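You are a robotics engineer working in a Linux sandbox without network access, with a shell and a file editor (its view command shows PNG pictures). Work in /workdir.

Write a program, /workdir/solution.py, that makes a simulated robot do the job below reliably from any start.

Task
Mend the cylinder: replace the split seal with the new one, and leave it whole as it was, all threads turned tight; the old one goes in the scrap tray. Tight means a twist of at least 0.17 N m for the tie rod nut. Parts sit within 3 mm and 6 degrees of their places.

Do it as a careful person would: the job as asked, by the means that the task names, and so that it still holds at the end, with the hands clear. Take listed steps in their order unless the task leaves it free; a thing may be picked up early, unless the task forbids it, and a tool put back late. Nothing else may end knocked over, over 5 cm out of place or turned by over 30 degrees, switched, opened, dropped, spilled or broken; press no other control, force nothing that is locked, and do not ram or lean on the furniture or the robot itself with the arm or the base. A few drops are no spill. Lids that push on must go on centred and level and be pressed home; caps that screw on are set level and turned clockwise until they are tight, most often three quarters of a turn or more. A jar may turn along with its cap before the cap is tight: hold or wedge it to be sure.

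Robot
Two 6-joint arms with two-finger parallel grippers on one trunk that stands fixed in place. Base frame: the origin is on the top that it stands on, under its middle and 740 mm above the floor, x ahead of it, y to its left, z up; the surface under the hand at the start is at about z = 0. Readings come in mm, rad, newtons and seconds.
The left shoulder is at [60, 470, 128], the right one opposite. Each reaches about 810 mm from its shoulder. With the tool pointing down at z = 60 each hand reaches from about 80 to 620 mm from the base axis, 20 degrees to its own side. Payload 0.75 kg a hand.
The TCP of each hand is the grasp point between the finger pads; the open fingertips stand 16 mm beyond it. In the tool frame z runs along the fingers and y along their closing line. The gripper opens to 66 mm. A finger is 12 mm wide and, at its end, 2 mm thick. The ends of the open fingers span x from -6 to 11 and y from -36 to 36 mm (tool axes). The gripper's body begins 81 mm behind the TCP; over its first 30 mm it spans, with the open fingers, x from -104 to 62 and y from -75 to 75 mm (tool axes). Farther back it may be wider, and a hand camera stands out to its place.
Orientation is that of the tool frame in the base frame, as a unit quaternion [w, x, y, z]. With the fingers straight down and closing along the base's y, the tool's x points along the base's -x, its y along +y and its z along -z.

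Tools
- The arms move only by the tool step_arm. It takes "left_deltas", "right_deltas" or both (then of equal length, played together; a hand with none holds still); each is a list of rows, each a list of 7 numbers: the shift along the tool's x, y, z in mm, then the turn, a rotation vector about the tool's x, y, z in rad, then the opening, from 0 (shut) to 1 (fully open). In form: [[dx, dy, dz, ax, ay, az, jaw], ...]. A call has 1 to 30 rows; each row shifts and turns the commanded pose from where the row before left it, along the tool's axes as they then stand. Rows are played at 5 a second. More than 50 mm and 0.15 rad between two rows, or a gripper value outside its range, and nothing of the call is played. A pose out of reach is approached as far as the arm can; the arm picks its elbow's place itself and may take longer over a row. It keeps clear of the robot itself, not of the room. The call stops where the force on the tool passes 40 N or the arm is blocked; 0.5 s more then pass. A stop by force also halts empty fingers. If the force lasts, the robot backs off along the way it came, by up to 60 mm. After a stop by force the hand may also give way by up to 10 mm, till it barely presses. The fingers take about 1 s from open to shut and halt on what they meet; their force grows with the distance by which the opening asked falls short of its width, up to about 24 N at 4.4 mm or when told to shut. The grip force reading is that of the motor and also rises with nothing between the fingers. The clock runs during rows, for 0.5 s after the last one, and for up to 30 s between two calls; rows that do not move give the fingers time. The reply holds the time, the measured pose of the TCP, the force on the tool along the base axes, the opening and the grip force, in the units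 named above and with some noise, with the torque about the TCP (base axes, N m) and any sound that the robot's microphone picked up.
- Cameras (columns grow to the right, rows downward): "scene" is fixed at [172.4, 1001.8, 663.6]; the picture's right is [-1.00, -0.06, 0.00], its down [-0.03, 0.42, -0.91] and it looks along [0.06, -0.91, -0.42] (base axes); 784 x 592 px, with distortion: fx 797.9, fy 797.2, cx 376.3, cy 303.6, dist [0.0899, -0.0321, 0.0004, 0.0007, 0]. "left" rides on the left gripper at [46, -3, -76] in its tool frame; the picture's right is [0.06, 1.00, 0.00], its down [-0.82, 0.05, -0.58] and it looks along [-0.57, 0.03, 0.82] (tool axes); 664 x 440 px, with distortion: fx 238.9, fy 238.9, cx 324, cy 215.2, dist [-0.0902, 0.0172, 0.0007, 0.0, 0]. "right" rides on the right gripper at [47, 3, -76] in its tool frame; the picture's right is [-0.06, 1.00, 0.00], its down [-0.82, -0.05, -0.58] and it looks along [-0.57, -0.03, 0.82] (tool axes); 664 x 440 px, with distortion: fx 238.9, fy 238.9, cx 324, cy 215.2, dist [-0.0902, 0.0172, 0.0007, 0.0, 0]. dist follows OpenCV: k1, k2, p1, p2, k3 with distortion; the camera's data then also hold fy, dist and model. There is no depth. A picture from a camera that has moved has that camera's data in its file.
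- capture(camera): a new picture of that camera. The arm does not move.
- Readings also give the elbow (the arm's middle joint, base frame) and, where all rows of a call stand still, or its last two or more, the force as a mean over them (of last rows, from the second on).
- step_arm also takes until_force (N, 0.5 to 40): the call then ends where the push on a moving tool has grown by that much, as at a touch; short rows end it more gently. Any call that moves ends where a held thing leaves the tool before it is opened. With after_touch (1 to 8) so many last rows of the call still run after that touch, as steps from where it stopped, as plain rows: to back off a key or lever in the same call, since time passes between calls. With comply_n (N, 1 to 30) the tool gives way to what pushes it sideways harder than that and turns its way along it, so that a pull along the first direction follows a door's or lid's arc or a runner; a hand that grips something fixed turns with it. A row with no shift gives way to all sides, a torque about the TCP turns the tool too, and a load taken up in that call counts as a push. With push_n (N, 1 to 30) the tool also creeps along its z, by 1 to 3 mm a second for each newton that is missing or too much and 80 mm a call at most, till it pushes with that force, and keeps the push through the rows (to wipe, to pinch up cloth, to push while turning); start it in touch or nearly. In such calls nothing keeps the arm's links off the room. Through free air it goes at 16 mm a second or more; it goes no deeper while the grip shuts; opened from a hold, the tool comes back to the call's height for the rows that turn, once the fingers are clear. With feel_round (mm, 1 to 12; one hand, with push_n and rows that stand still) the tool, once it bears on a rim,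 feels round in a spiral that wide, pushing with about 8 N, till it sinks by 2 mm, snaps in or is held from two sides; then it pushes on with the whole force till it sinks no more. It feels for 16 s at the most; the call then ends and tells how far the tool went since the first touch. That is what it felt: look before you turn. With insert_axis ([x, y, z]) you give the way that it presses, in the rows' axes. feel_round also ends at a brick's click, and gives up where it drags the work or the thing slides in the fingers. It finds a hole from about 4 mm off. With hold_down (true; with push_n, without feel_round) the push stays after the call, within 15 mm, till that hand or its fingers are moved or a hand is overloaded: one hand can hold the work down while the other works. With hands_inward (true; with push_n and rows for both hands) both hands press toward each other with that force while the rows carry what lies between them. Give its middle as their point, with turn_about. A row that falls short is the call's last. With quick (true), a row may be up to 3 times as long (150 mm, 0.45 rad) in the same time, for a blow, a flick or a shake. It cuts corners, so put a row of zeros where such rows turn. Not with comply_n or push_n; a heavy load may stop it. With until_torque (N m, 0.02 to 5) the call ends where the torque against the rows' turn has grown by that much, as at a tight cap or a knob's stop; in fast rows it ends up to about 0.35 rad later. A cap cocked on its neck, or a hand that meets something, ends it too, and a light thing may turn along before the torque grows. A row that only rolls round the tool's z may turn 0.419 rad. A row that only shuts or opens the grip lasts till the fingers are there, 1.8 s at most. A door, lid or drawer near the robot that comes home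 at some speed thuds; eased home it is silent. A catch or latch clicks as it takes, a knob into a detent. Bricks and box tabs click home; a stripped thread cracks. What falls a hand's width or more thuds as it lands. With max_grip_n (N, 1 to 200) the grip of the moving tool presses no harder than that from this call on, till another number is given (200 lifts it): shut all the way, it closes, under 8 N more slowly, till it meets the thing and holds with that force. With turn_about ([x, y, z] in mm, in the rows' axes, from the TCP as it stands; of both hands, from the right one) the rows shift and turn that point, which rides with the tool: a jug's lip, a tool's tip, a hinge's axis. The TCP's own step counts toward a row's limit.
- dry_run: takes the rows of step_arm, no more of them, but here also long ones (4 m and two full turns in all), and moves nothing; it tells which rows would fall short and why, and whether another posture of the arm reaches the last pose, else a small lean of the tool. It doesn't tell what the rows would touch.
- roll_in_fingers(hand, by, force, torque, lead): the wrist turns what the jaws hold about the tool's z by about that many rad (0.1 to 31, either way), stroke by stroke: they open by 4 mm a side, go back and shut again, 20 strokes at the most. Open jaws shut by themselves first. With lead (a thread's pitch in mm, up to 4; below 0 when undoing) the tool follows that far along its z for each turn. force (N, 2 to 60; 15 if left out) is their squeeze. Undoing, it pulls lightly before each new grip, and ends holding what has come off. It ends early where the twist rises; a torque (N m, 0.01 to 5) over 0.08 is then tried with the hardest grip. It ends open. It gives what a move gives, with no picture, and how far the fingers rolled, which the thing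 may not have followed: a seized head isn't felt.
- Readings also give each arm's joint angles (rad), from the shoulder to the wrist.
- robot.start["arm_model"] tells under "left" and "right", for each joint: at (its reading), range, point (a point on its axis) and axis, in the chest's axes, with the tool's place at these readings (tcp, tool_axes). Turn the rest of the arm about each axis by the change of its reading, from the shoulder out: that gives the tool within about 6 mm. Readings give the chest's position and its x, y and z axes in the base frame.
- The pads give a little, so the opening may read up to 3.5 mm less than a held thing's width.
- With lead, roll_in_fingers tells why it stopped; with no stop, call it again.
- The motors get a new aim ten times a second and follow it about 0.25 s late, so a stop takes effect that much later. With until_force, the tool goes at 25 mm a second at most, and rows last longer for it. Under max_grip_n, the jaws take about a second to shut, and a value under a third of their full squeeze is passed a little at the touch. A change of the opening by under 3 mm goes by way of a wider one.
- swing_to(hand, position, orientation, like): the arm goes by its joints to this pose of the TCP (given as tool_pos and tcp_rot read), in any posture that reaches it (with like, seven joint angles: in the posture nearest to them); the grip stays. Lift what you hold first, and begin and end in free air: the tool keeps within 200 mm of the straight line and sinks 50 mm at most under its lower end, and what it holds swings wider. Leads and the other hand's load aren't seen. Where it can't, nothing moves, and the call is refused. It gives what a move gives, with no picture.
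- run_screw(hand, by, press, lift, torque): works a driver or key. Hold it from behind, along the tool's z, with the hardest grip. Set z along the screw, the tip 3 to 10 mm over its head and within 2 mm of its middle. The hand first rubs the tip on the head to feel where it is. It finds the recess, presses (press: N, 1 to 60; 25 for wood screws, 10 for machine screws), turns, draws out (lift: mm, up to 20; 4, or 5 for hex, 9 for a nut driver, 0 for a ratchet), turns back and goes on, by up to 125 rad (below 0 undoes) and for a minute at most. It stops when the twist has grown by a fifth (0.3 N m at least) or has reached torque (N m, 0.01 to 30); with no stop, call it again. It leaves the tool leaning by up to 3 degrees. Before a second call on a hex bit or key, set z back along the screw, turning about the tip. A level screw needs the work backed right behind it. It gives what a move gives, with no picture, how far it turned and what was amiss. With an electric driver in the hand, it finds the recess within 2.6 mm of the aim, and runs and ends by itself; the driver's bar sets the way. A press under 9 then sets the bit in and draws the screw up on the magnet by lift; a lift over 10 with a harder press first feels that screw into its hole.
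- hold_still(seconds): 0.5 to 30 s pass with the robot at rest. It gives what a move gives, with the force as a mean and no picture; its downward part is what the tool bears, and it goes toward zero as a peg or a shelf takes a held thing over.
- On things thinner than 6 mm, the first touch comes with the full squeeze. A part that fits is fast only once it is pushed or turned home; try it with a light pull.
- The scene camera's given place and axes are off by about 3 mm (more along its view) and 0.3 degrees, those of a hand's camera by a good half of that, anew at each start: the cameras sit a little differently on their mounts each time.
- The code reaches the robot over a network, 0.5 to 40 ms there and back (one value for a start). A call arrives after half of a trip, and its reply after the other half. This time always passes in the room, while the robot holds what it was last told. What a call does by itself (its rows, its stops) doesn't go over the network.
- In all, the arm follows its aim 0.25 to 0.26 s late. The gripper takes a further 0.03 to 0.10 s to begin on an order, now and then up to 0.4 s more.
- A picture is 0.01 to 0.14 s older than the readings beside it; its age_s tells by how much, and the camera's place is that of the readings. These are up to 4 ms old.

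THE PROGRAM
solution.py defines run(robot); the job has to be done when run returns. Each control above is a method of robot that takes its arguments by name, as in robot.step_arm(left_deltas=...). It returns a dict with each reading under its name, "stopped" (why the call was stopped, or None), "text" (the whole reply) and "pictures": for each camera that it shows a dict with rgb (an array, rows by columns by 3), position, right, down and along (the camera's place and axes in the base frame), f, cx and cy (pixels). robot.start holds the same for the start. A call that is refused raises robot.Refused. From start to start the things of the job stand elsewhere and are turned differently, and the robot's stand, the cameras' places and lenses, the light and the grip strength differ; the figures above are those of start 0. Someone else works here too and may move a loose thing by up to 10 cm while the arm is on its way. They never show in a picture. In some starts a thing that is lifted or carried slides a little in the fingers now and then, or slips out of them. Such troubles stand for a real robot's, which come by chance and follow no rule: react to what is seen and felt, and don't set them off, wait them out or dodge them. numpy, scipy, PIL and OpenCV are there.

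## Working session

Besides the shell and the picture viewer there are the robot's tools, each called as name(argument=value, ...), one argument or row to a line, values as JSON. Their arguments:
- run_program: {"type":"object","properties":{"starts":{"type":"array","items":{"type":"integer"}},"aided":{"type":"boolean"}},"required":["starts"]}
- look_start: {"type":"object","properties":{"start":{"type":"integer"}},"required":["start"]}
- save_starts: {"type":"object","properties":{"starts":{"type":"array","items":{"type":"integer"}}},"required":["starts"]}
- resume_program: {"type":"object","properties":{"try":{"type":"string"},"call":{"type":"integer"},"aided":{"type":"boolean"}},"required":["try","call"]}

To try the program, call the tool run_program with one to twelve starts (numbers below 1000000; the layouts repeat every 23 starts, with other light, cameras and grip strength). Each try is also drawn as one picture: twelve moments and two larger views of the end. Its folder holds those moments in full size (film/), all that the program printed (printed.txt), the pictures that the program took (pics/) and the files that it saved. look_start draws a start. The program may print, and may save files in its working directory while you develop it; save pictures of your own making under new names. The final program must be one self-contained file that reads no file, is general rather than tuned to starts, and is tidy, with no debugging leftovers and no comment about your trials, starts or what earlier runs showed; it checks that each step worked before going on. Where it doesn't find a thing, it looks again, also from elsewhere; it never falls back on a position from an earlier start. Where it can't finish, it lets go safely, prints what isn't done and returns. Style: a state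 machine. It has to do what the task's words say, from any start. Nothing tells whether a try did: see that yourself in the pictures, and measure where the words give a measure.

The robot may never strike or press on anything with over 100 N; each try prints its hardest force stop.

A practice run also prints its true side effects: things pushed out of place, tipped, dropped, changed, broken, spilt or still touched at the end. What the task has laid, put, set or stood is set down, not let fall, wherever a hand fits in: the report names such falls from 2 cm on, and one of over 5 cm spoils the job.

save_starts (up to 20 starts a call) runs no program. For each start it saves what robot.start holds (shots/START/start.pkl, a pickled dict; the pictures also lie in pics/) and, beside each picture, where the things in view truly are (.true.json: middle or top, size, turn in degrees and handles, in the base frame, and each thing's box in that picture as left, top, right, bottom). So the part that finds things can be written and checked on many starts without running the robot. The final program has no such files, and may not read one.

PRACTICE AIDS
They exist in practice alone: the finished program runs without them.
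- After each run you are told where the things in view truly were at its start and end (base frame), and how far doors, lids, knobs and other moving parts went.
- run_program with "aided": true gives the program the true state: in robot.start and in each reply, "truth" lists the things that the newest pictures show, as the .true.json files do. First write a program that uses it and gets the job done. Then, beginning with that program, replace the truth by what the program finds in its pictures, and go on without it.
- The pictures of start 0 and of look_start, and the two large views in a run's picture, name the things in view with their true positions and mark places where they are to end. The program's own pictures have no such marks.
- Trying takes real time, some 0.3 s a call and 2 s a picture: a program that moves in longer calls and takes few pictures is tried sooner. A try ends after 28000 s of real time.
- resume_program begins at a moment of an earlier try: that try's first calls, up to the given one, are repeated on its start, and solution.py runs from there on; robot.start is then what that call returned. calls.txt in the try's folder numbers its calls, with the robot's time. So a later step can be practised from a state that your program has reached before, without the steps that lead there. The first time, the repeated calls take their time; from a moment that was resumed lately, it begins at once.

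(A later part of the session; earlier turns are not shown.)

```bash
cd /workdir; cat src/d_arm.py src/e_bench.py src/f_search.py
```

```text
# --------------------------------------------------------------------------------------
# One arm: its kinematics, the error of its readings, and motion that allows for friction
# --------------------------------------------------------------------------------------

DOWN = np.diag([-1.0, 1.0, -1.0])
FULL_OPENING = 66.0


def hand_axes(heading, tilt=0.0):
    """The tool pointing down, then leant by tilt so that it points toward the heading."""
    return rot(Z * heading) @ rot(-Y * tilt) @ DOWN


def cross_matrix(v):
    return np.cross(np.eye(3), v)


def between(a, b, share):
    return nudged(a, share * difference(b, a))


class Chain:
    """The arm's joints, from the model that the robot gives."""

    def __init__(self, start, side):
        model = start["arm_model"][side]
        self.used = [i for i, axis in enumerate(model["axis"]) if np.linalg.norm(axis) > 0.5]
        chest = pose(start["chest position"], nearest_rotation(np.array(start["chest axes"]).T))
        self.rest = np.array(model["at"])[self.used]
        self.limits = np.array(model["range"])[self.used]
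        self.points = apply(chest, np.array(model["point"])[self.used])
        self.axes = unit(np.array(model["axis"])[self.used]) @ chest[:3, :3].T
        self.tool = chest @ pose(model["tcp"], nearest_rotation(np.array(model["tool_axes"]).T))

    def forward(self, angles):
        """The tool's pose and the Jacobian."""
        T, axes, points = np.eye(4), [], []
        for axis, point, turn in zip(self.axes, self.points, angles - self.rest):
            axes.append(T[:3, :3] @ axis)
            points.append(apply(T, point))
            R = rot(axis * turn)
            T = T @ pose(point - R @ point, R)
        T, axes = T @ self.tool, np.array(axes)
        return T, np.hstack([np.cross(axes, T[:3, 3] - np.array(points)), axes]).T

    def inverse(self, goal, angles):
        """The joint angles for a pose, near the given ones; None if it is out of reach."""
        scale = np.array([1, 1, 1, 200, 200, 200])
        for _ in range(40):
            T, J = self.forward(angles)
            miss, J = difference(goal, T) * scale, J * scale[:, None]
            if abs(miss).max() < 0.01:
                within = (angles > self.limits[:, 0] + 0.03) & (angles < self.limits[:, 1] - 0.03)
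                return angles if within.all() else None
            step = np.linalg.solve(J.T @ J + 4 * np.eye(6), J.T @ miss)
            angles = angles + step * min(1, 0.4 / abs(step).max())
        return None


class PoseError:
    """A Kalman filter for the step from the tool's pose as read to its true pose.

    Its state: joint offsets, joint sag under gravity, a shift of the world, a shift of the tool, and
    a remainder that wanders as the arm moves."""

    SPREAD = np.r_[0.012, 0.012, 0.015, 0.03, 0.03, 0.04, [0.01] * 6, 7, 7, 2, 0.003, 0.003, 0.01,
                   0.7, 0.7, 0.7, 0.003, 0.003, 0.003]
    REMAINDER = np.array([0.8, 0.8, 0.8, 0.006, 0.006, 0.006])

    def __init__(self, chain):
        self.chain = chain
        self.state = np.zeros(30)
        self.covariance = np.diag(np.r_[self.SPREAD, self.REMAINDER] ** 2)

    def design(self, angles):
        T, J = self.chain.forward(angles)
        weight_at = T[:3, :3] @ [-15, 0, -110]
        levers = J.T @ np.r_[-Z, np.cross(weight_at, -Z)]
        world, tool = np.eye(6), np.kron(np.eye(2), T[:3, :3])
        world[:3, 3:] = -cross_matrix(T[:3, 3] - [250, 0, 0])
        return np.hstack([J, J * levers / [400, 400, 300, 60, 60, 15], world, tool, np.eye(6)])

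    def at(self, angles):
        return self.design(angles) @ self.state

    def doubt(self, angles):
        H = self.design(angles)
        return H @ self.covariance @ H.T

    def wander(self, distance):
        kept = np.exp(-distance / 500 - 0.01)
        self.state[24:] *= kept
        self.covariance[24:] *= kept
        self.covariance[:, 24:] *= kept
        self.covariance[24:, 24:] += np.diag((1 - kept ** 2) * self.REMAINDER ** 2)

    def learn(self, angles, change, covariance):
        """Takes in that the error at these angles is now known to differ by change, with this covariance."""
        H, before = self.design(angles), self.doubt(angles)
        gain = self.covariance @ H.T @ np.linalg.inv(before)
        self.state += gain @ change
        self.covariance += gain @ (covariance - before) @ gain.T


class Trouble(Exception):
    """A step did not work out."""


class OutOfReach(Trouble):
    pass


class Arm:
    PLAY = np.array([3.2, 15.0, 8.5, 3.0, 5.0, 3.0]) / 1000     # how far a command leads a moving joint
    STICK = np.array([4.5, 21.0, 12.0, 5.5, 8.0, 5.0]) / 1000   # the lead at which a joint breaks loose
    JERK = np.array([1.0, 3.5, 1.6, 2.0, 2.5, 2.0]) / 1000      # how far off it then comes to rest

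    def __init__(self, robot, side):
        self.robot, self.side = robot, side
        self.chain = Chain(robot.start, side)
        self.sense = np.sign(self.chain.axes[0][2])     # the left arm's joints count the other way
        self.error = PoseError(self.chain)
        self.angles = self.chain.rest
        self.lead = np.zeros(6)
        self.read(robot.start)
        self.jaw = min(self.opening, FULL_OPENING)
        self.mount = inv(self.tool) @ View(robot.start["pictures"][side]).reported

    def read(self, reply):
        side, before = self.side, self.angles
        w, *vector = unit(np.array(reply[side + "_tcp_rot"], float))
        vector = np.array(vector)
        told = pose(reply[side + "_tool_pos"], np.eye(3) + 2 * cross_matrix(vector) @ (w * np.eye(3) + cross_matrix(vector)))
        angles = np.array(reply[side + "_joint angles"])[self.chain.used]
        T, J = self.chain.forward(angles)
        weights = np.array([0.05] * 3 + [0.0008] * 3) ** -2.0
        self.angles = angles + np.linalg.solve((J.T * weights) @ J + np.eye(6) / 0.0006 ** 2,
                                               J.T @ (weights * difference(told, T)))
        self.opening = float(reply[side + "_width"])
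        self.force, self.moment = np.array(reply[side + "_ft_force"]), np.array(reply[side + "_moment"])
        self.grip_force = float(reply[side + "_grasp_force"])
        self.stopped, self.reply = reply.get("stopped"), reply
        self.error.wander(abs(self.angles - before) @ [400, 400, 300, 200, 200, 60])
        return self.angles - before

    @property
    def tool(self):
        """The best estimate of the tool's true pose."""
        return self.tool_at(self.angles)

    @property
    def twist(self):
        """The last joint's angle, clockwise as the hand sees it."""
        return self.angles[5] * self.sense

    def bearing(self, T):
        """The heading from the shoulder to a place."""
        return float(np.arctan2(*(T[:2, 3] - self.chain.points[0][:2])[::-1]))

    def angles_for(self, goal, near):
        for _ in range(2):
            near = self.chain.inverse(nudged(goal, -self.error.at(near)), near)
            if near is None:
                raise OutOfReach(f"the {self.side} hand cannot reach {goal[:3, 3].round()}")
        return near

    def reaches(self, goal, near):
        """Whether the arm gets to a pose from a posture near it, and is not stretched out there."""
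        try:
            return self.angles_for(goal, near)[2] > 0.5
        except OutOfReach:
            return False

    def rows(self, commands):
        """The rows that take the command through these joint angles."""
        poses = [self.chain.forward(angles)[0] for angles in (self.angles + self.lead, *commands)]
        changes = [inv(before) @ after for before, after in zip(poses, poses[1:])]
        return [[*T[:3, 3], *rot_log(T[:3, :3]), self.jaw / FULL_OPENING] for T in changes]

    def play(self, path, touching=False, **options):
        """Moves through a list of joint angles, each command leading its joint by the play.

        In free air, a joint that has slid some way shows anew where its friction lies."""
        previous, lead, run, commands = self.angles, self.lead, np.zeros(6), []
        for angles in path:
            step = np.where(abs(angles - previous) > 0.0002, angles - previous, 0)
            way = np.sign(step)
            lead = np.where(way != 0, way * np.maximum(way * lead, self.PLAY), lead)
            run = np.where(run * way < 0, 0, run) + step
            previous = previous + step
            commands.append(previous + lead)
        self.send(self.rows(commands), **options)
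        lead, sliding = commands[-1] - self.angles, np.sign(run) * self.PLAY
        if not touching:
            blend = sliding + 0.5 * (lead - sliding).clip(-self.PLAY, self.PLAY)
            lead = np.where(abs(run) > 2 * self.PLAY, blend, lead).clip(-self.STICK, self.STICK)
        self.lead = lead * (not self.stopped)
        if self.stopped:
            raise Trouble(self.stopped)

    def send(self, rows, **options):
        rows = [[float(value) for value in row] for row in rows]
        return self.read(self.robot.step_arm(**{self.side + "_deltas": rows}, **options))

    def posture(self, goal):
        """Joint angles for a pose, elbow up and wrist bent down."""
        shoulder = self.chain.points[0]
        bearing = np.arctan2(*(goal[:2, 3] - 230 * goal[:2, 2] - shoulder[:2])[::-1])
        twist = wrapped(bearing - yaw_of(goal))
        angles = np.array([bearing * self.sense, 0.2, 1.7, 0, 1.2, twist * self.sense])
        seed = self.chain.forward(angles)[0]
        for share in (0.5, 1):
            angles = self.angles_for(between(seed, goal, share), angles)
        if angles[4] < 0.2 or not 0.45 < angles[2] < 2.95:
            raise OutOfReach(f"the {self.side} arm is ill placed at {goal[:3, 3].round()}")
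        return angles

    def tool_at(self, angles):
        return nudged(self.chain.forward(angles)[0], self.error.at(angles))

    def line(self, angles, goal, pace):
        """Joint angles along the straight line from these to a pose, pace millimetres apart."""
        here, path = self.tool_at(angles), [angles]
        step = difference(goal, here)
        count = int(max(np.linalg.norm(step[:3]) / pace, np.linalg.norm(step[3:]) / 0.1)) + 1
        for k in range(1, count + 1):
            path.append(self.angles_for(between(here, goal, k / count), path[-1]))
        return path[1:]

    def sweep(self, first, last, pace):
        """Joint angles from one posture to another, all joints moving evenly."""
        speeds = [self.chain.forward(angles)[1] @ (last - first) for angles in (first, (first + last) / 2, last)]
        count = int(max(max(np.linalg.norm(v[:3]) / pace, np.linalg.norm(v[3:]) / 0.1) for v in speeds)) + 1
        return list(np.linspace(first, last, count + 1)[1:])

    def follow(self, path, **options):
        """Plays a path of any length."""
        path = path + path[-1:]
        for k in range(0, len(path), 30):
            self.play(path[k:k + 30], **options)

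    def move(self, goal, pace=20.0, **options):
        self.follow(self.line(self.angles, goal, pace), **options)

    def settle(self, goal, point=(0, 0, 0), within=(0.6, 0.6, 2.5), angle=0.015, tries=6):
        """Creeps to the goal, until the given point of the tool is within the given misses."""
        allowed = np.r_[within, angle, angle, angle]
        for _ in range(tries):
            tool = self.tool
            miss = difference(goal @ pose(point), tool @ pose(point))
            if (abs(miss) < allowed).all():
                return True
            J = self.chain.forward(self.angles)[1]
            J[:3] -= cross_matrix(tool[:3, :3] @ np.asarray(point, float)) @ J[3:]
            step = self.gentlest_step(J / allowed[:, None], miss / allowed)
            self.play([self.angles + step * share for share in (0.7, 1, 1)])
        return False

    def gentlest_step(self, J, miss):
        """Of all sets of joints to move, the one that should leave the least miss; reversals are rough."""
        best, best_cost = None, np.inf
        for choice in range(1, 64):
            joints = [j for j in range(6) if choice >> j & 1]
            step = np.zeros(6)
            step[joints] = np.linalg.lstsq(J[:, joints], miss, rcond=None)[0]
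            roughness = (step != 0) * (0.6 * self.JERK + 0.05 * abs(np.sign(step) * self.PLAY - self.lead))
            cost = np.sum((miss - J @ step) ** 2) + np.sum((J * roughness) ** 2)
            if cost < best_cost:
                best, best_cost = step, cost
        return best

    def relax(self, goal=None):
        """Takes the lead off the joints, so that they creep toward the goal or not at all."""
        angles = self.angles if goal is None else self.angles_for(goal, self.angles)
        self.send(self.rows([angles]))
        self.lead = angles - self.angles

    def set_jaw(self, opening, **options):
        self.jaw = min(opening, FULL_OPENING)
        self.lead = self.lead - self.send([[0, 0, 0, 0, 0, 0, self.jaw / FULL_OPENING]], **options)

    def roll(self, angle, pause=0, **options):
        """Turns the last joint alone, clockwise for a positive angle, then rests some rows. Tells how far it went."""
        count, jaw = int(abs(angle) / 0.41) + 1, self.jaw / FULL_OPENING
        moved = self.send([[0, 0, 0, 0, 0, angle / count, jaw]] * count + [[0] * 6 + [jaw]] * pause, **options)
        self.lead = np.r_[self.lead[:5] - moved[:5], np.sign(moved[5]) * self.PLAY[5]] * (not self.stopped)
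        return abs(moved[5])

    def look(self):
        view = View(self.robot.capture(camera=self.side)["pictures"][self.side])
        self.place_view(view)
        return view

    def place_view(self, view):
        tool = self.tool
        view.camera = tool @ self.mount
        Fingers(self.opening).hide(view, tool)

    def calibrate(self, view):
        """Finds where the camera sits on the hand from the outline of the open fingers."""
        view.camera, view.hidden[:] = self.mount, 0
        fit = Fit([view], [Fingers(self.opening)], np.eye(4), [2.5] * 3 + [0.003] * 3, search=12)
        if fit.support > 0.6:
            self.mount = inv(fit.pose) @ self.mount
        self.place_view(view)
        return fit.support > 0.6

    def locate(self, view, solids, T, others=(), search=8):
        """Corrects the tool's pose by a fixed body in the view. Gives the fit, or None if it is not seen."""
        to_body = -np.eye(6)
        to_body[:3, 3:] = cross_matrix(T[:3, 3] - self.tool[:3, 3])
        fit = Fit([view], solids, T, to_body @ self.error.doubt(self.angles) @ to_body.T, others, search)
        if fit.support < 0.5 or fit.count < 40:
            return None
        to_tool = np.linalg.inv(to_body)
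        change = difference(T @ inv(fit.pose) @ self.tool, self.tool)
        self.error.learn(self.angles, change, to_tool @ np.linalg.inv(fit.information) @ to_tool.T)
        self.place_view(view)
        return fit
# --------------------------------------------------------------------------------------
# The room on the bench
# --------------------------------------------------------------------------------------


def hand_points(opening):
    """Points on the hand's surface, in the tool's frame."""
    points = []
    for back in np.arange(0, 97, 12.0):
        for x in (max(-2 - 0.36 * back, -24), min(9 + 0.2 * back, 24)):
            for y in (opening / 2, opening / 2 + min(1.5 + 0.42 * back, 30)):
                points += [(x, y, 16 - back), (x, -y, 16 - back)]
    for (x0, x1), half, (z0, z1) in (((-104, 62), 75, (-111, -81)), ((-104, 50), 50, (-260, -111))):
        axes = [np.linspace(a, b, int((b - a) / 17) + 2) for a, b in ((x0, x1), (-half, half), (z0, z1))]
        grid = np.stack(np.meshgrid(*axes), -1).reshape(-1, 3)
        points += list(grid[((grid == grid.min(0)) | (grid == grid.max(0))).any(1)])
    return np.array(points)


def circle(radius, count=16):
    angles = np.arange(count) * 2 * np.pi / count
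    return radius * np.c_[np.cos(angles), np.sin(angles)]


def column(corners, top):
    """Points round an upright body over these corners."""
    return np.vstack([np.c_[corners, np.full(len(corners), z)] for z in (0, top / 2, top)])


class Room:
    """How high things stand on the bench, cell by cell, and how far points keep from them."""

    CELL, STEP, HEADROOM, UNSEEN = 4.0, 5.0, 6.0, 268.0
    CORNER, SHAPE, LEVELS = np.array([-160.0, -720.0]), (220, 360), 90

    def __init__(self, heights=None):
        self.heights = np.zeros(self.SHAPE, np.float32) if heights is None else heights.copy()
        self.field = None

    def cells(self, points):
        return np.round((points[..., :2] - self.CORNER) / self.CELL).astype(np.int32)

    def mask(self, corners):
        mask = np.zeros(self.SHAPE, np.uint8)
        return cv2.fillConvexPoly(mask, cv2.convexHull(self.cells(corners)[:, ::-1].copy()), 1) > 0

    def add(self, points):
        """Stands the hull of these points on the bench."""
        mask = self.mask(points)
        self.heights[mask] = np.maximum(self.heights[mask], points[:, 2].max())
        self.field = None

    def bounds(self, view, bare):
        """For each cell, the least height at which the view shows bare bench behind it."""
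        places = np.indices(self.SHAPE).reshape(2, -1).T * self.CELL + self.CORNER
        bounds = np.full(len(places), self.UNSEEN, np.float32)
        for height in (190, 140, 100, 70, 45, 25, 12, 0):
            points = apply(inv(view.camera), np.c_[places, np.full(len(places), height)])
            pixels = view.pixels(points)
            u, v = np.round(pixels).astype(int).clip(0, [view.width - 1, view.height - 1]).T
            bounds[(points[:, 2] > 50) & view.shows(pixels) & bare[v, u]] = height
        return bounds.reshape(self.SHAPE)

    def carve(self, views, known):
        """Takes the heights that two views vouch for, leaving out the known things, given by their hulls."""
        bounds = []
        for view in views:
            bare = np.uint8((colour_layers(view)["bench"] > 0.5) & (view.rgb.max(2) < 243))
            bare = cv2.erode(cv2.morphologyEx(bare, cv2.MORPH_OPEN, np.ones((5, 5))), np.ones((3, 3)))
            for hull in known:
                if apply(inv(view.camera), hull)[:, 2].min() > 50 and hull[:, 2].max() < 30:
                    outline = cv2.convexHull(np.int32(view.project(hull)))
                    cv2.polylines(cv2.fillConvexPoly(bare, outline, 1), [outline], True, 1, 9)
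            bounds.append(self.bounds(view, bare > 0))
        self.heights = np.sort(bounds, axis=0)[1]
        for hull in known:
            self.heights[cv2.dilate(np.uint8(self.mask(hull)), np.ones((5, 5))) > 0] = 0
        self.heights = cv2.morphologyEx(self.heights, cv2.MORPH_OPEN, np.ones((3, 3)))
        self.heights = cv2.morphologyEx(self.heights, cv2.MORPH_CLOSE, np.ones((7, 7)))
        self.lean_back()

    def lean_back(self):
        """What is tall at the far side of the bench is a leaflet, which faces the robot and leans away from it."""
        for i in range(self.cells(np.array([300, 0]))[0], self.SHAPE[0]):
            before = cv2.dilate(self.heights[i - 1:i], np.ones((1, 1 + 2 * (i % 2))))[0]
            self.heights[i] = np.minimum(self.heights[i], np.maximum(before, 40) + 1.7 * self.CELL)
        self.field = None

    def clearance(self, points):
        """The least level distance from each set of points to what stands as high as they are."""
        if self.field is None:
            tops = np.where(self.heights > 0, self.heights + self.HEADROOM, -1)
            self.field = np.array([cv2.distanceTransform(np.uint8(tops < level * self.STEP), cv2.DIST_L2, 5)
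                                   for level in range(self.LEVELS)]).clip(0, 100) * self.CELL
        i, j = np.moveaxis(self.cells(points).clip(0, np.array(self.SHAPE) - 1), -1, 0)
        return self.field[(points[..., 2] / self.STEP).astype(int).clip(0, self.LEVELS - 1), i, j].min(-1)
# --------------------------------------------------------------------------------------
# Searching a picture for a thing by its colours
# --------------------------------------------------------------------------------------


def ramp(values, none, full):
    return ((values - none) / (full - none)).clip(0, 1).astype(np.float32)


def colour_layers(view):
    """How much each pixel looks like each material, judged against the colour of the bench."""
    red, green, blue = cv2.split(np.log(cv2.GaussianBlur(view.rgb.astype(np.float32), (0, 0), 1) + 8))
    tones = cv2.merge([red - green, blue - green, (red + green + blue) / 3])
    pixels = np.mgrid[4:view.width:8, 4:view.height:8].reshape(2, -1).T
    ground = view.on_level(pixels, 0)
    samples = tones[pixels[:, 1], pixels[:, 0]]
    near = view.shows(pixels) & (abs(ground[:, :2] - [250, 0]) < [300, 550]).all(1)
    greenish = (abs(samples[:, :2] - [-0.12, -0.05]) < [0.2, 0.22]).all(1) & (samples[:, 2] > 3.7)
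    if (near & greenish).sum() > 30:
        samples = samples[near & greenish]
    bench = np.array([np.percentile(samples[:, 0], 30), *np.median(samples[:, 1:], axis=0)])
    for _ in range(4):
        misses = np.linalg.norm(samples[:, :2] - bench[:2], axis=1)
        bench = np.median(samples[misses <= max(0.05, misses.min())], axis=0)
    redder, bluer, lighter = cv2.split(tones - bench.astype(np.float32))
    slope = np.sqrt(view.slopes[0] ** 2 + view.slopes[1] ** 2).max(2)
    return {"bench": ramp(np.hypot(redder, 0.6 * bluer), 0.085, 0.045) * ramp(lighter, -1.2, -0.9),
            "blue": ramp(bluer - redder, 0.2, 0.4), "bright blue": ramp(bluer - redder, 0.6, 1.0),
            "warm": ramp(redder - bluer, 0.45, 0.8), "orange": ramp(redder, 0.3, 0.5) * ramp(bluer, -0.1, -0.3),
            "dark": ramp(lighter, -0.5, -1.0) * ramp(abs(redder - bluer), 0.6, 0.4), "edge": saturate(slope)}


def ring(inner, outer):
    return lambda x, y: (inner <= np.hypot(x, y)) & (np.hypot(x, y) <= outer)


def frame(half_x, half_y, inner, outer):
    """The band that lies from inner to outer beyond a rectangle."""
    def inside(x, y):
        beyond = np.maximum(abs(x) - half_x, abs(y) - half_y)
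        return (inner <= beyond) & (beyond <= outer)
    return inside


class Pattern:
    """Patches of colour that give a thing away. Each is a weight, a layer, a height and a level shape.

    They lie within radius of its middle and are tried every step millimetres, at each of the turns;
    a score under least means that it is not there."""

    def __init__(self, radius, step, turns, least, *patches):
        self.radius, self.step, self.turns, self.least, self.patches = radius, step, turns, least, patches

    def candidates(self, view, around, reach, count=3):
        """The likeliest places on the bench within reach of a point, best first: (score, pose)."""
        layers, step = colour_layers(view), self.step
        offsets = np.arange(-reach - self.radius, reach + self.radius + step, step)
        grid = np.stack(np.meshgrid(around[0] + offsets, around[1] + offsets, indexing="ij"), -1)
        x, y = np.mgrid[-self.radius:self.radius + 0.1:step, -self.radius:self.radius + 0.1:step]
        maps = [self.level_map(view, layers[layer], grid, height) for _, layer, height, _ in self.patches]
        scores = np.zeros((len(self.turns), *grid.shape[:2]), np.float32)
        for score, turn in zip(scores, self.turns):
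            for (weight, _, _, shape), (values, seen) in zip(self.patches, maps):
                kernel = np.float32(shape(x * np.cos(turn) + y * np.sin(turn), y * np.cos(turn) - x * np.sin(turn)))
                total, share = (cv2.filter2D(m, -1, kernel / kernel.sum()) for m in (values, seen))
                score += weight * total / np.maximum(share, 0.7 if weight > 0 else 0.05)
        best, found = scores.max(0), []
        best[np.linalg.norm(grid - around[:2], axis=2) > reach] = -1
        for _ in range(count):
            i, j = np.unravel_index(best.argmax(), best.shape)
            found.append((float(best[i, j]), pose([*grid[i, j], 0], rot(Z * self.turns[scores[:, i, j].argmax()]))))
            best[np.linalg.norm(grid - grid[i, j], axis=2) < 0.6 * self.radius] = -1
        return found

    @staticmethod
    def level_map(view, layer, grid, height):
        points = apply(inv(view.camera), np.dstack([grid, np.full(grid.shape[:2], height)]))
        pixels = view.pixels(points)
        seen = np.float32(view.shows(pixels.reshape(-1, 2)).reshape(grid.shape[:2]) & (points[..., 2] > 20))
        return cv2.remap(layer, np.float32(pixels), None, cv2.INTER_LINEAR) * seen, seen


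CYLINDER_LOOKS = Pattern(96, 4, np.radians(np.arange(-90, 90, 7.5)), 0.45,
                         (0.7, "blue", 10, frame(60, 80, -18, -2)), (-0.7, "blue", 5, frame(60, 80, 7, 16)),
                         (-0.3, "bright blue", 10, frame(60, 80, -18, -2)), (0.25, "warm", 143, ring(0, 13)),
                         (0.3, "dark", 145, lambda x, y: np.hypot(abs(x) - 28, abs(y) - 28) < 9))
TRAY_LOOKS = Pattern(92, 4, np.radians(np.arange(-90, 90, 5)), 0.55,
                     (1, "orange", 16, frame(65, 55, -25, 0)), (-1, "orange", 16, frame(65, 55, 2, 12)))
NEW_SEAL_LOOKS, OLD_SEAL_LOOKS = (Pattern(40, 2.5, [0], 0.5, (1, layer, 10, ring(14, 23)), (-1, layer, 7, ring(33, 40)))
                                  for layer in ("bright blue", "warm"))
NUT_LOOKS = Pattern(30, 2, [0], 0.5, (1, "dark", 11, ring(0, 11)), (-1, "dark", 11, ring(23, 30)))
HEAD_LOOKS = Pattern(60, 2, np.radians(np.arange(-45, 45, 7.5)), 0.6,
                     (0.6, "warm", 37, ring(6, 14)), (-0.6, "warm", 37, ring(27, 33)),
                     (0.8, "edge", 22.5, frame(38, 38, -1.2, 1.2)), (-0.3, "bench", 22.5, frame(38, 38, -12, -2)))
BARREL_LOOKS = Pattern(39, 1.5, [0], 0.12, (1.5, "edge", 79.3, ring(24, 29)), (-1, "edge", 79.3, ring(17, 21)),
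                       (-1, "edge", 79.3, ring(33, 38)))
```

```bash
cd /workdir; cat src/g_cell.py src/h_plan.py
```

```text
# --------------------------------------------------------------------------------------
# The parts, and what is known of the whole work place
# --------------------------------------------------------------------------------------


@dataclass(frozen=True, eq=False)
class Kind:
    """What a sort of part looks like, how it is held and how it goes on the cylinder."""
    solids: list
    looks: Pattern
    corners: np.ndarray     # its outline from above
    height: float
    seat: float             # the height of its foot on the cylinder
    width: float            # the opening that is read when it is held
    opening: float          # the opening with which the fingers pass it on the cylinder
    contact: float          # the height on it at which the pads hold
    pad: tuple              # the same point in the tool's frame
    tilt: float             # the lean of the hand
    slant: float            # the hand's heading on the cylinder, give or take quarter turns; None for any
    hover: float            # how far over its seat it is free
    gates: tuple            # how far over its seat it meets a narrow place
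    rest: float = 0.0       # how far over its seat it comes to rest when it is put on

    @property
    def clear(self):
        """How far over the grip the fingertips are clear of it."""
        return self.height - self.contact + 14


PAD = (3.5, 0, 10)
NUT_KIND = Kind(NUT, NUT_LOOKS, circle(11.5), 22, 132, 21.4, 28.7, 17, (0, 0, 10), 0.0, None, 34, (11,), 7)
HEAD_KIND = Kind(HEAD, HEAD_LOOKS, box(50, 50, 24), 40, 110, 29.6, 42, 32, PAD, 0.25, None, 78, (64, 49, 28.5))
BARREL_KIND = Kind(BARREL, BARREL_LOOKS, circle(28.5), 80, 34, 55.3, 66, 62, PAD, 0.15, 0.0, 153, (140, 72, 30))
NEW_SEAL_KIND, OLD_SEAL_KIND = (
    Kind(solids, looks, circle(24.5), 14, 50, 47.2, 54, 8.5, (3, 0, 11), 0.97, np.pi / 4, 138, (124, 64, 15))
    for solids, looks in ((NEW_SEAL, NEW_SEAL_LOOKS), (OLD_SEAL, OLD_SEAL_LOOKS)))
WHOLE = (BASE + placed(BARREL, pose(Z * BARREL_KIND.seat)) + placed(HEAD, pose(Z * HEAD_KIND.seat))
         + [solid for corner in TIE_RODS for solid in placed(NUT, pose([*corner, NUT_KIND.seat]))])
FIXED_HULLS = (column(box(60, 80), 13), column(box(38, 54), 34), column(box(32, 32), 146), column(circle(8), 174))
MAST_HULLS = (column(circle(50), 110), column(box(80, 28, at=(-76, 0)), 440))
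TRAY_HULL, TRAY_FLOOR = column(box(66, 56), 22), 4.0
PITCH, THREAD = 1.25, 7.0       # of the nuts: rise per turn, and rise until they are off


class Where(Enum):
    MOUNTED = auto()
    HELD = auto()
    ON_BENCH = auto()
    SCRAPPED = auto()
    LOST = auto()


class Part:
    def __init__(self, name, kind, cylinder, at=(0, 0)):
        self.name, self.kind = name, kind
        self.home = self.pose = cylinder @ pose([*at, kind.seat])
        self.where = Where.MOUNTED
        self.hull = column(kind.corners, kind.height)
        self.in_hand = None     # its pose in the tool's frame while it is held
        self.heading = None     # that of the hand that set it down
        self.port = None        # the side of the head that has the port
        self.tight = kind is NUT_KIND

    @property
    def rise(self):
        return self.pose[2, 3] - self.home[2, 3]

    def grip(self, place, heading, tilt=None):
        """The tool's pose that grips the part where it stands at a place."""
        axes = hand_axes(heading, self.kind.tilt if tilt is None else tilt)
        return pose(apply(place, Z * self.kind.contact), axes) @ pose(-np.array(self.kind.pad))

    def carried_to(self, place, heading=None):
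        """The tool's pose that brings the held part to a place, turned there so that the hand has the heading."""
        tool = place @ inv(self.in_hand)
        if heading is None:
            return tool
        return pose(place[:3, 3], rot(Z * (heading - yaw_of(tool))) @ place[:3, :3]) @ inv(self.in_hand)


class Cell:
    """The arms, the bench and the parts: where all is, and the moves and looks that the job is made of."""

    def __init__(self, robot):
        self.robot = robot
        self.arms = [Arm(robot, side) for side in ("left", "right")]
        self.fixtures = Room()
        self.cylinder = self.tray = self.held = None
        self.parts = []

    def room(self, without=None):
        room = Room(self.fixtures.heights)
        if self.tray is not None and without is not self.tray:
            room.add(apply(self.tray, TRAY_HULL))
        for part in self.parts:
            if part is not without and part.where in (Where.MOUNTED, Where.ON_BENCH):
                room.add(apply(part.pose, part.hull))
            elif part.where is Where.LOST:
                room.add(apply(upright(part.pose), column(circle(150), part.kind.height + 20)))
        return room

    def map_bench(self, views):
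        """Maps all that stands on the bench and has no part in the job."""
        known = [MAST_HULLS[0], apply(self.cylinder, FIXED_HULLS[0])]
        known += [apply(part.pose, part.hull) for part in self.parts if part.where is Where.ON_BENCH]
        known += [] if self.tray is None else [apply(self.tray, TRAY_HULL)]
        self.fixtures.carve(views, known)
        for hull in (*MAST_HULLS, *(apply(self.cylinder, hull) for hull in FIXED_HULLS)):
            self.fixtures.add(hull)

    def assembly(self, without=None):
        """The solids of the cylinder as it now stands, in its own frame."""
        solids = BASE + placed(ROD, pose(Z * ROD_SEAT))
        for part in self.parts:
            if part is not without and part.where is Where.MOUNTED:
                solids = solids + placed(part.kind.solids, inv(self.cylinder) @ part.pose)
        return solids

    # Moving

    @staticmethod
    def lookout(arm, y=400, z=300):
        """A pose over the arm's own side of the bench, from which its camera looks at the middle."""
        side = np.sign(arm.chain.points[0][1])
        return pose([250, side * y, z], hand_axes(-side * np.pi / 2))

    def hover(self, arm, y, z):
        """Takes an arm from one of its lookouts, or from where it starts, straight to another."""
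        self.arm = arm
        arm.follow(arm.sweep(arm.angles, arm.posture(self.lookout(arm, y, z)), 30))

    def tour(self):
        """Leads each hand in over the middle of the bench and back, with halts for looking."""
        for arm in self.arms:
            for y, z in ((400, 300), (230, 290), (60, 280)):
                self.hover(arm, y, z)
                yield arm
            self.hover(arm, 400, 300)

    def withdraw(self, arm):
        self.arm = arm
        if np.linalg.norm(difference(self.lookout(arm), arm.tool)[:3]) > 25:
            self.travel(self.lookout(arm))

    def use(self, arm):
        """Makes this the working arm, with the other one out of its way."""
        for other in self.arms:
            if other is not arm:
                self.withdraw(other)
        self.arm = arm

    def route(self, goal):
        """A way for the hand straight up, across and straight down to the goal, no higher than is needed; or None."""
        arm, room, points = self.arm, self.room(), hand_points(self.arm.opening)
        if self.held:
            points = np.vstack([points, apply(self.held.in_hand, self.held.hull)])
        start, best, widest = arm.tool, None, 2.0
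        try:
            ups, downs = [arm.angles], [arm.posture(goal)]
        except OutOfReach:
            return None
        for level in np.arange(min(start[2, 3], goal[2, 3]), 340, 15):
            for ladder, foot in ((ups, start), (downs, goal)):
                if level > foot[2, 3] + 3 and arm.reaches(raised(foot, level - foot[2, 3]), ladder[-1]):
                    ladder += arm.line(ladder[-1], raised(foot, level - foot[2, 3]), 20)
            across = arm.sweep(ups[-1], downs[-1], 30)
            tools = [arm.tool_at(angles) for angles in (ups[-1], *across)]
            tools += [between(a, b, 0.5) for a, b in zip(tools, tools[1:])]
            gap = room.clearance(np.vstack([apply(tool, points) for tool in tools]))
            if gap > widest:
                best, widest = ups[1:] + across + downs[-2::-1], gap
            if gap >= 16:
                break
        return best

    def travel(self, goal):
        path = self.route(goal)
        if path is None:
            raise Trouble(f"the {self.arm.side} hand has no free way to {goal[:3, 3].round()}")
        self.arm.follow(path)

    def rise(self, height, pace=10):
        self.arm.move(raised(self.arm.tool, height), pace)

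    # Holding

    def holds(self, part):
        return abs(self.arm.opening - part.kind.width) < 3.5

    def take(self, part):
        """Shuts the fingers on a part."""
        arm = self.arm
        arm.relax()
        arm.set_jaw(0)
        if not self.holds(part):
            opening = arm.opening
            arm.set_jaw(part.kind.opening)
            raise Trouble(f"the fingers shut to {opening:.0f} mm, not on the {part.name}")
        part.in_hand = inv(arm.tool) @ part.pose
        part.in_hand[1, 3] -= apply(part.in_hand, Z * part.kind.contact)[1]
        part.where, self.held = Where.HELD, part

    def let_go(self, where, place, opening):
        part, self.held = self.held, None
        part.where, part.pose, part.heading = where, place, yaw_of(self.arm.tool)
        self.arm.relax()
        self.arm.set_jaw(opening)

    @property
    def load(self):
        """The pose of the held part."""
        return self.arm.tool @ self.held.in_hand

    # Looking

    def sight(self, search=8, needed=False):
        """Takes a picture with the working hand, and corrects by it where the hand and its load are."""
        view, others = self.arm.look(), []
        if self.held:
            if not self.holds(self.held):
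                raise Trouble(f"the {self.held.name} has left the fingers")
            self.see_load(view)
            others = [(self.held.kind.solids, self.load)]
        for reach in (search, 30) if needed else (search,):
            if self.arm.locate(view, self.assembly(), self.cylinder, others, reach):
                return view
        if needed:
            raise Trouble("the cylinder is not seen as it should be")
        return view

    def see_load(self, view):
        """Finds how the held part lies in the fingers, which changes when it slides."""
        part, tool, guess = self.held, self.arm.tool, self.load
        pad, others = apply(tool, part.kind.pad), [(self.assembly(), self.cylinder)]
        to_nudge = np.kron(np.eye(2), tool[:3, :3])
        to_nudge[:3, 3:] = -cross_matrix(guess[:3, 3] - pad) @ tool[:3, :3]

        def fit(spread, search, turn=0.0):
            start = nudged(guess, to_nudge @ [0, 0, 0, 0, turn, 0])
            return Fit([view], part.kind.solids, start, to_nudge @ np.diag(np.square(spread)) @ to_nudge.T, others, search)
        best = fit([1.5, 1, 1.5, 0.015, 0.02, 0.03], 8)
        if best.support < 0.6:
            slid = max((fit([5, 1, 5, 0.015, 0.06, 0.05], 24, turn) for turn in (0, -0.15, 0.15, -0.3, 0.3)),
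                       key=lambda f: f.support)
            best = slid if slid.support > best.support + 0.12 else best
        if best.support > 0.45:
            part.in_hand = inv(tool) @ best.pose

    def see_mounted(self, view, part, rise, spread=2.5):
        """The pose of a part on the cylinder, about so far over its seat; None if it is not there."""
        fit = Fit([view], part.kind.solids, raised(part.home, rise), [1, 1, spread, 0.02, 0.02, 0.02],
                  [(self.assembly(part), self.cylinder)], search=6)
        return fit.pose if fit.support > 0.5 and fit.count > 15 else None

    def see_cylinder(self, view):
        """Looks for the whole cylinder. From then on, places are reckoned from where this view shows it."""
        for score, guess in CYLINDER_LOOKS.candidates(view, np.array([280, 0]), 450):
            if score > CYLINDER_LOOKS.least:
                fit = Fit([view], WHOLE, guess, [8, 8, 3, 0.004, 0.004, 0.1], search=8)
                if fit.support > 0.55:
                    self.cylinder = upright(fit.pose)
                    view.camera = self.cylinder @ inv(fit.pose) @ view.camera
                    return True
        return False

    def see_tray(self, views, around, reach):
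        found = [TRAY_LOOKS.candidates(view, around[:2, 3], reach, 1)[0] for view in views]
        score, place = max(found, key=lambda candidate: candidate[0])
        if score > TRAY_LOOKS.least:
            self.tray = place
        return score > TRAY_LOOKS.least

    def tray_is_there(self, view):
        """Whether the view shows the tray's floor all round the place of its middle."""
        floor = np.vstack([circle(radius, 24) for radius in (15, 30, 42)])
        pixels = view.project(apply(self.tray, np.c_[floor, np.full(len(floor), TRAY_FLOOR)]))
        u, v = np.round(pixels[view.shows(pixels)]).astype(int).T
        layers = colour_layers(view)
        return len(u) > 15 and layers["orange"][v, u].mean() > 0.5 and layers["bench"][v, u].mean() < 0.15

    def see_in_tray(self, view, seal):
        fit = Fit([view], [Round(24, 0, 14, ANY, "th", bore=13)], raised(upright(seal.pose), TRAY_FLOOR),
                  [8, 8, 2, 0.03, 0.03, 0.001], search=30)
        return fit.support > 0.45 and fit.count > 20 and apart(fit.pose, self.tray) < 45

    def see_standing(self, views, part, reach):
        """Looks for a part on the bench, at its place and within reach of it. Tells whether it was found."""
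        kind = part.kind
        twins = [other.pose for other in self.parts
                 if other is not part and other.kind is kind and other.where is Where.ON_BENCH]

        def confirmed(view, guess):
            spread = [5, 5, 2.5, 0.015, 0.015, 0.12 if kind is HEAD_KIND else 0.001]
            fit = Fit([view], kind.solids, guess, spread, [(self.assembly(), self.cylinder)], search=14)
            if fit.support < 0.55 or fit.count < 20 or any(apart(fit.pose, twin) < 14 for twin in twins):
                return False
            turn = wrapped(4 * (yaw_of(fit.pose) - yaw_of(part.pose))) / 4
            part.pose, part.where = pose(fit.pose[:3, 3], rot(Z * (yaw_of(part.pose) + turn))), Where.ON_BENCH
            if kind is HEAD_KIND:
                self.see_port(view, part)
            return True
        if part.where is Where.ON_BENCH and confirmed(views[-1], upright(part.pose)):
            return True
        found = [(score, view, place) for view in views
                 for score, place in kind.looks.candidates(view, part.pose[:2, 3], reach, 5) if score > kind.looks.least]
        return any(confirmed(view, place) for _, view, place in sorted(found, key=lambda candidate: -candidate[0]))

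    @staticmethod
    def see_port(view, head):
        """Tells the four sides of the head apart by the blue collar of its port."""
        blue, shares = colour_layers(view)["blue"], []
        collar = np.mgrid[46:52, -7:8:2, 14:22:2].reshape(3, -1).T
        for side in range(4):
            pixels = view.project(apply(head.pose @ pose(R=rot(Z * side * np.pi / 2)), collar))
            u, v = np.round(pixels[view.shows(pixels)]).astype(int).T
            shares.append(blue[v, u].sum() / len(collar))
        side = int(np.argmax(shares))
        if shares[side] > 0.12 and sorted(shares)[-2] < 0.04:
            head.port = side if head.port is None else head.port
            head.pose = head.pose @ pose(R=rot(Z * (side - head.port) * np.pi / 2))
# --------------------------------------------------------------------------------------
# Choosing arms, grips and places
# --------------------------------------------------------------------------------------

HEADINGS = np.radians(np.arange(-180, 180, 15))
SCRAP_TILT = 0.6


@dataclass
class Grip:
    cost: float
    arm: Arm
    heading: float
    tilt: float


def cheapest(grips):
    return min((grip for grip in grips if grip and grip.cost < np.inf), key=lambda grip: grip.cost, default=None)


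def strain(arm, *goals):
    """How awkward the worst of these poses is for an arm; infinite if one is out of reach."""
    worst = 0.0
    for goal in goals:
        try:
            _, _, elbow, roll, pitch, twist = arm.posture(goal)
        except OutOfReach:
            return np.inf
        worst = max(worst, 4 * max(0, 1.1 - elbow) + 2 * max(0, elbow - 2.4) + 0.5 * abs(roll)
                    + 2 * max(0, 0.6 - pitch) + 0.2 * abs(twist) + 3 * max(0, abs(twist) - 2.4))
    return worst


def crowding(room, tool, opening):
    """How near the hand comes to other things; infinite if it would meet one."""
    gap = room.clearance(apply(tool, hand_points(opening)))
    return np.inf if gap < 4 else 0.15 * max(0, 24 - gap)


def wide_opening(part):
    return min(FULL_OPENING, part.kind.width + 15)


class Planner:
    def __init__(self, cell):
        self.cell = cell
        self.reserved = np.empty((0, 3))    # points that the hand will need when the seals are changed

    def surroundings(self):
        """The room without the cylinder, within which the hand works by fixed, narrow ways."""
        room = self.cell.room()
        room.heights[room.mask(apply(self.cell.cylinder, column(box(62, 62), 0)))] = 0
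        return room

    def at_cylinder(self, part, arm):
        """The best grip of this arm for taking a part off the cylinder or putting it on."""
        kind, room = part.kind, self.surroundings()
        headings = [arm.bearing(part.home)]
        if kind.slant is not None:
            headings = wrapped(yaw_of(self.cell.cylinder) + kind.slant + np.arange(4) * np.pi / 2)
        grips = []
        for heading in headings:
            tool = part.grip(part.home, heading)
            cost = crowding(room, tool, kind.opening) + strain(arm, tool, raised(tool, kind.hover))
            grips.append(Grip(cost, arm, heading, kind.tilt))
        return cheapest(grips)

    def on_bench(self, part, place, arm, room, tilt, extra=lambda heading: 0.0):
        """The best grip of this arm on a part that stands at a place; extra is a further cost of each heading."""
        grips, best = [], None
        for heading in (*HEADINGS, *([] if part.heading is None else [part.heading])):
            aside = abs(wrapped(heading - arm.bearing(place)))
            if aside < 2.7:
                cost = crowding(room, part.grip(place, heading, tilt), wide_opening(part)) + 0.1 * aside
                grips.append(Grip(cost - 0.5 * (heading == part.heading), arm, heading, tilt))
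        for grip in sorted(grips, key=lambda grip: grip.cost):
            if grip.cost < (best.cost if best else np.inf):
                tool = part.grip(place, grip.heading, tilt)
                grip.cost += strain(arm, tool, raised(tool, 70))
                grip.cost += extra(grip.heading) if grip.cost < np.inf else 0
                best = cheapest([best, grip])
        return best

    def at_tray(self, seal, arm):
        tray = self.cell.tray
        return self.on_bench(seal, raised(tray, 14), arm, self.cell.room(tray), SCRAP_TILT)

    def removal(self, part):
        """The grip for taking a part off; for the old seal, by an arm that also reaches the tray if one does."""
        grips = [self.at_cylinder(part, arm) for arm in self.cell.arms]
        for grip in filter(None, grips) if part.kind is OLD_SEAL_KIND else ():
            onward = self.at_tray(part, grip.arm)
            grip.cost += onward.cost if onward else 10
        grip = cheapest(grips)
        if not grip:
            raise Trouble(f"neither hand can get at the {part.name}")
        return grip

    def fitting(self, part):
        """The heading with which the part goes on the cylinder as it is now held, or None."""
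        arm = self.cell.arm
        grip = self.at_cylinder(part, arm)
        if not grip:
            return None
        tool = part.carried_to(part.home, None if part.kind is HEAD_KIND else grip.heading)
        lean = np.pi - lean_of(tool)
        if abs(lean - grip.tilt) > 0.12 or strain(arm, tool, raised(tool, part.kind.hover)) == np.inf:
            return None
        return yaw_of(tool)

    def direct(self, part, place):
        """The grip on a part on the bench with which it can go straight to where it belongs, if there is one."""
        room, grips = self.cell.room(part), []
        for arm in self.cell.arms:
            goal = self.at_tray(part, arm) if part.kind is OLD_SEAL_KIND else self.at_cylinder(part, arm)

            def keeping_its_turn(heading):
                tool = part.grip(part.home, heading + yaw_of(part.home) - yaw_of(place))
                return strain(arm, tool, raised(tool, part.kind.hover))
            if goal and part.kind is HEAD_KIND:
                grips.append(self.on_bench(part, place, arm, room, goal.tilt, keeping_its_turn))
            elif goal:
                grips.append(self.on_bench(part, place, arm, room, goal.tilt, lambda heading: goal.cost))
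        return cheapest(grips)

    def shifting(self, part):
        """An upright grip, to move a part to where there is more room."""
        room = self.cell.room(part)
        return cheapest(self.on_bench(part, part.pose, arm, room, 0.0) for arm in self.cell.arms)

    def reserve(self, old_seal, new_seal):
        """Keeps room free for the leaning hand that changes the seals."""
        removal = self.removal(old_seal)
        wanted = [(old_seal.home, removal), (self.cell.tray, self.at_tray(old_seal, removal.arm)),
                  (new_seal.pose, self.direct(new_seal, new_seal.pose))]
        self.reserved = np.vstack([apply(old_seal.grip(place, grip.heading, grip.tilt), hand_points(FULL_OPENING))
                                   for place, grip in wanted if grip])

    def parking(self, part):
        """A free place on the bench for the held part, from which it can be fetched again, and the hand's heading."""
        cell, arm, room = self.cell, self.cell.arm, self.cell.room()
        radius = np.linalg.norm(part.kind.corners, axis=1).max()
        spots = np.mgrid[60:560:15, -560:561:15, 0:1].reshape(3, -1).T.astype(float)
        space = room.clearance(spots[:, None]) - radius
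        low = self.reserved[self.reserved[:, 2] < part.kind.height + 25]
        if len(low):
            space = np.minimum(space, np.linalg.norm(spots[:, None, :2] - low[::3, :2], axis=2).min(1) - radius)
        reach = np.linalg.norm(spots[:, :2] - arm.chain.points[0][:2], axis=1)
        merit = (np.minimum(space, 50) - 0.06 * np.linalg.norm(spots - cell.cylinder[:3, 3], axis=1)
                 - 0.3 * np.maximum(0, abs(reach - 360) - 90))
        merit[space < 12] = -np.inf
        for _ in range(40):
            index = merit.argmax()
            if merit[index] == -np.inf:
                break
            merit[np.linalg.norm(spots - spots[index], axis=1) < 25] = -np.inf
            place = pose(spots[index])
            for heading in arm.bearing(place) + np.array([0, 0.5, -0.5, 1, -1]):
                tool = part.carried_to(place, heading)
                if crowding(room, tool, wide_opening(part)) + strain(arm, tool, raised(tool, 60)) < 1.5:
                    grip = self.direct(part, upright(tool @ part.in_hand))
                    if grip and grip.cost < 4 and cell.route(raised(tool, 25)):
                        return place, heading
                    break
        raise Trouble(f"there is no room to set the {part.name} down")

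    def viewpoint(self, place):
        """An arm and a pose from which its camera looks down on a place, or None."""
        room, arms = self.cell.room(), [self.cell.arm] if self.cell.held else self.cell.arms
        for height in (270, 230, 190):
            for arm in sorted(arms, key=lambda a: np.linalg.norm(a.chain.points[0] - place[:3, 3])):
                for back in (60, 0, 120):
                    tool = pose([*place[:2, 3], height], hand_axes(arm.bearing(place))) @ pose(X * back)
                    if crowding(room, tool, FULL_OPENING) + strain(arm, tool) < 1.8:
                        return arm, tool
        return None
```

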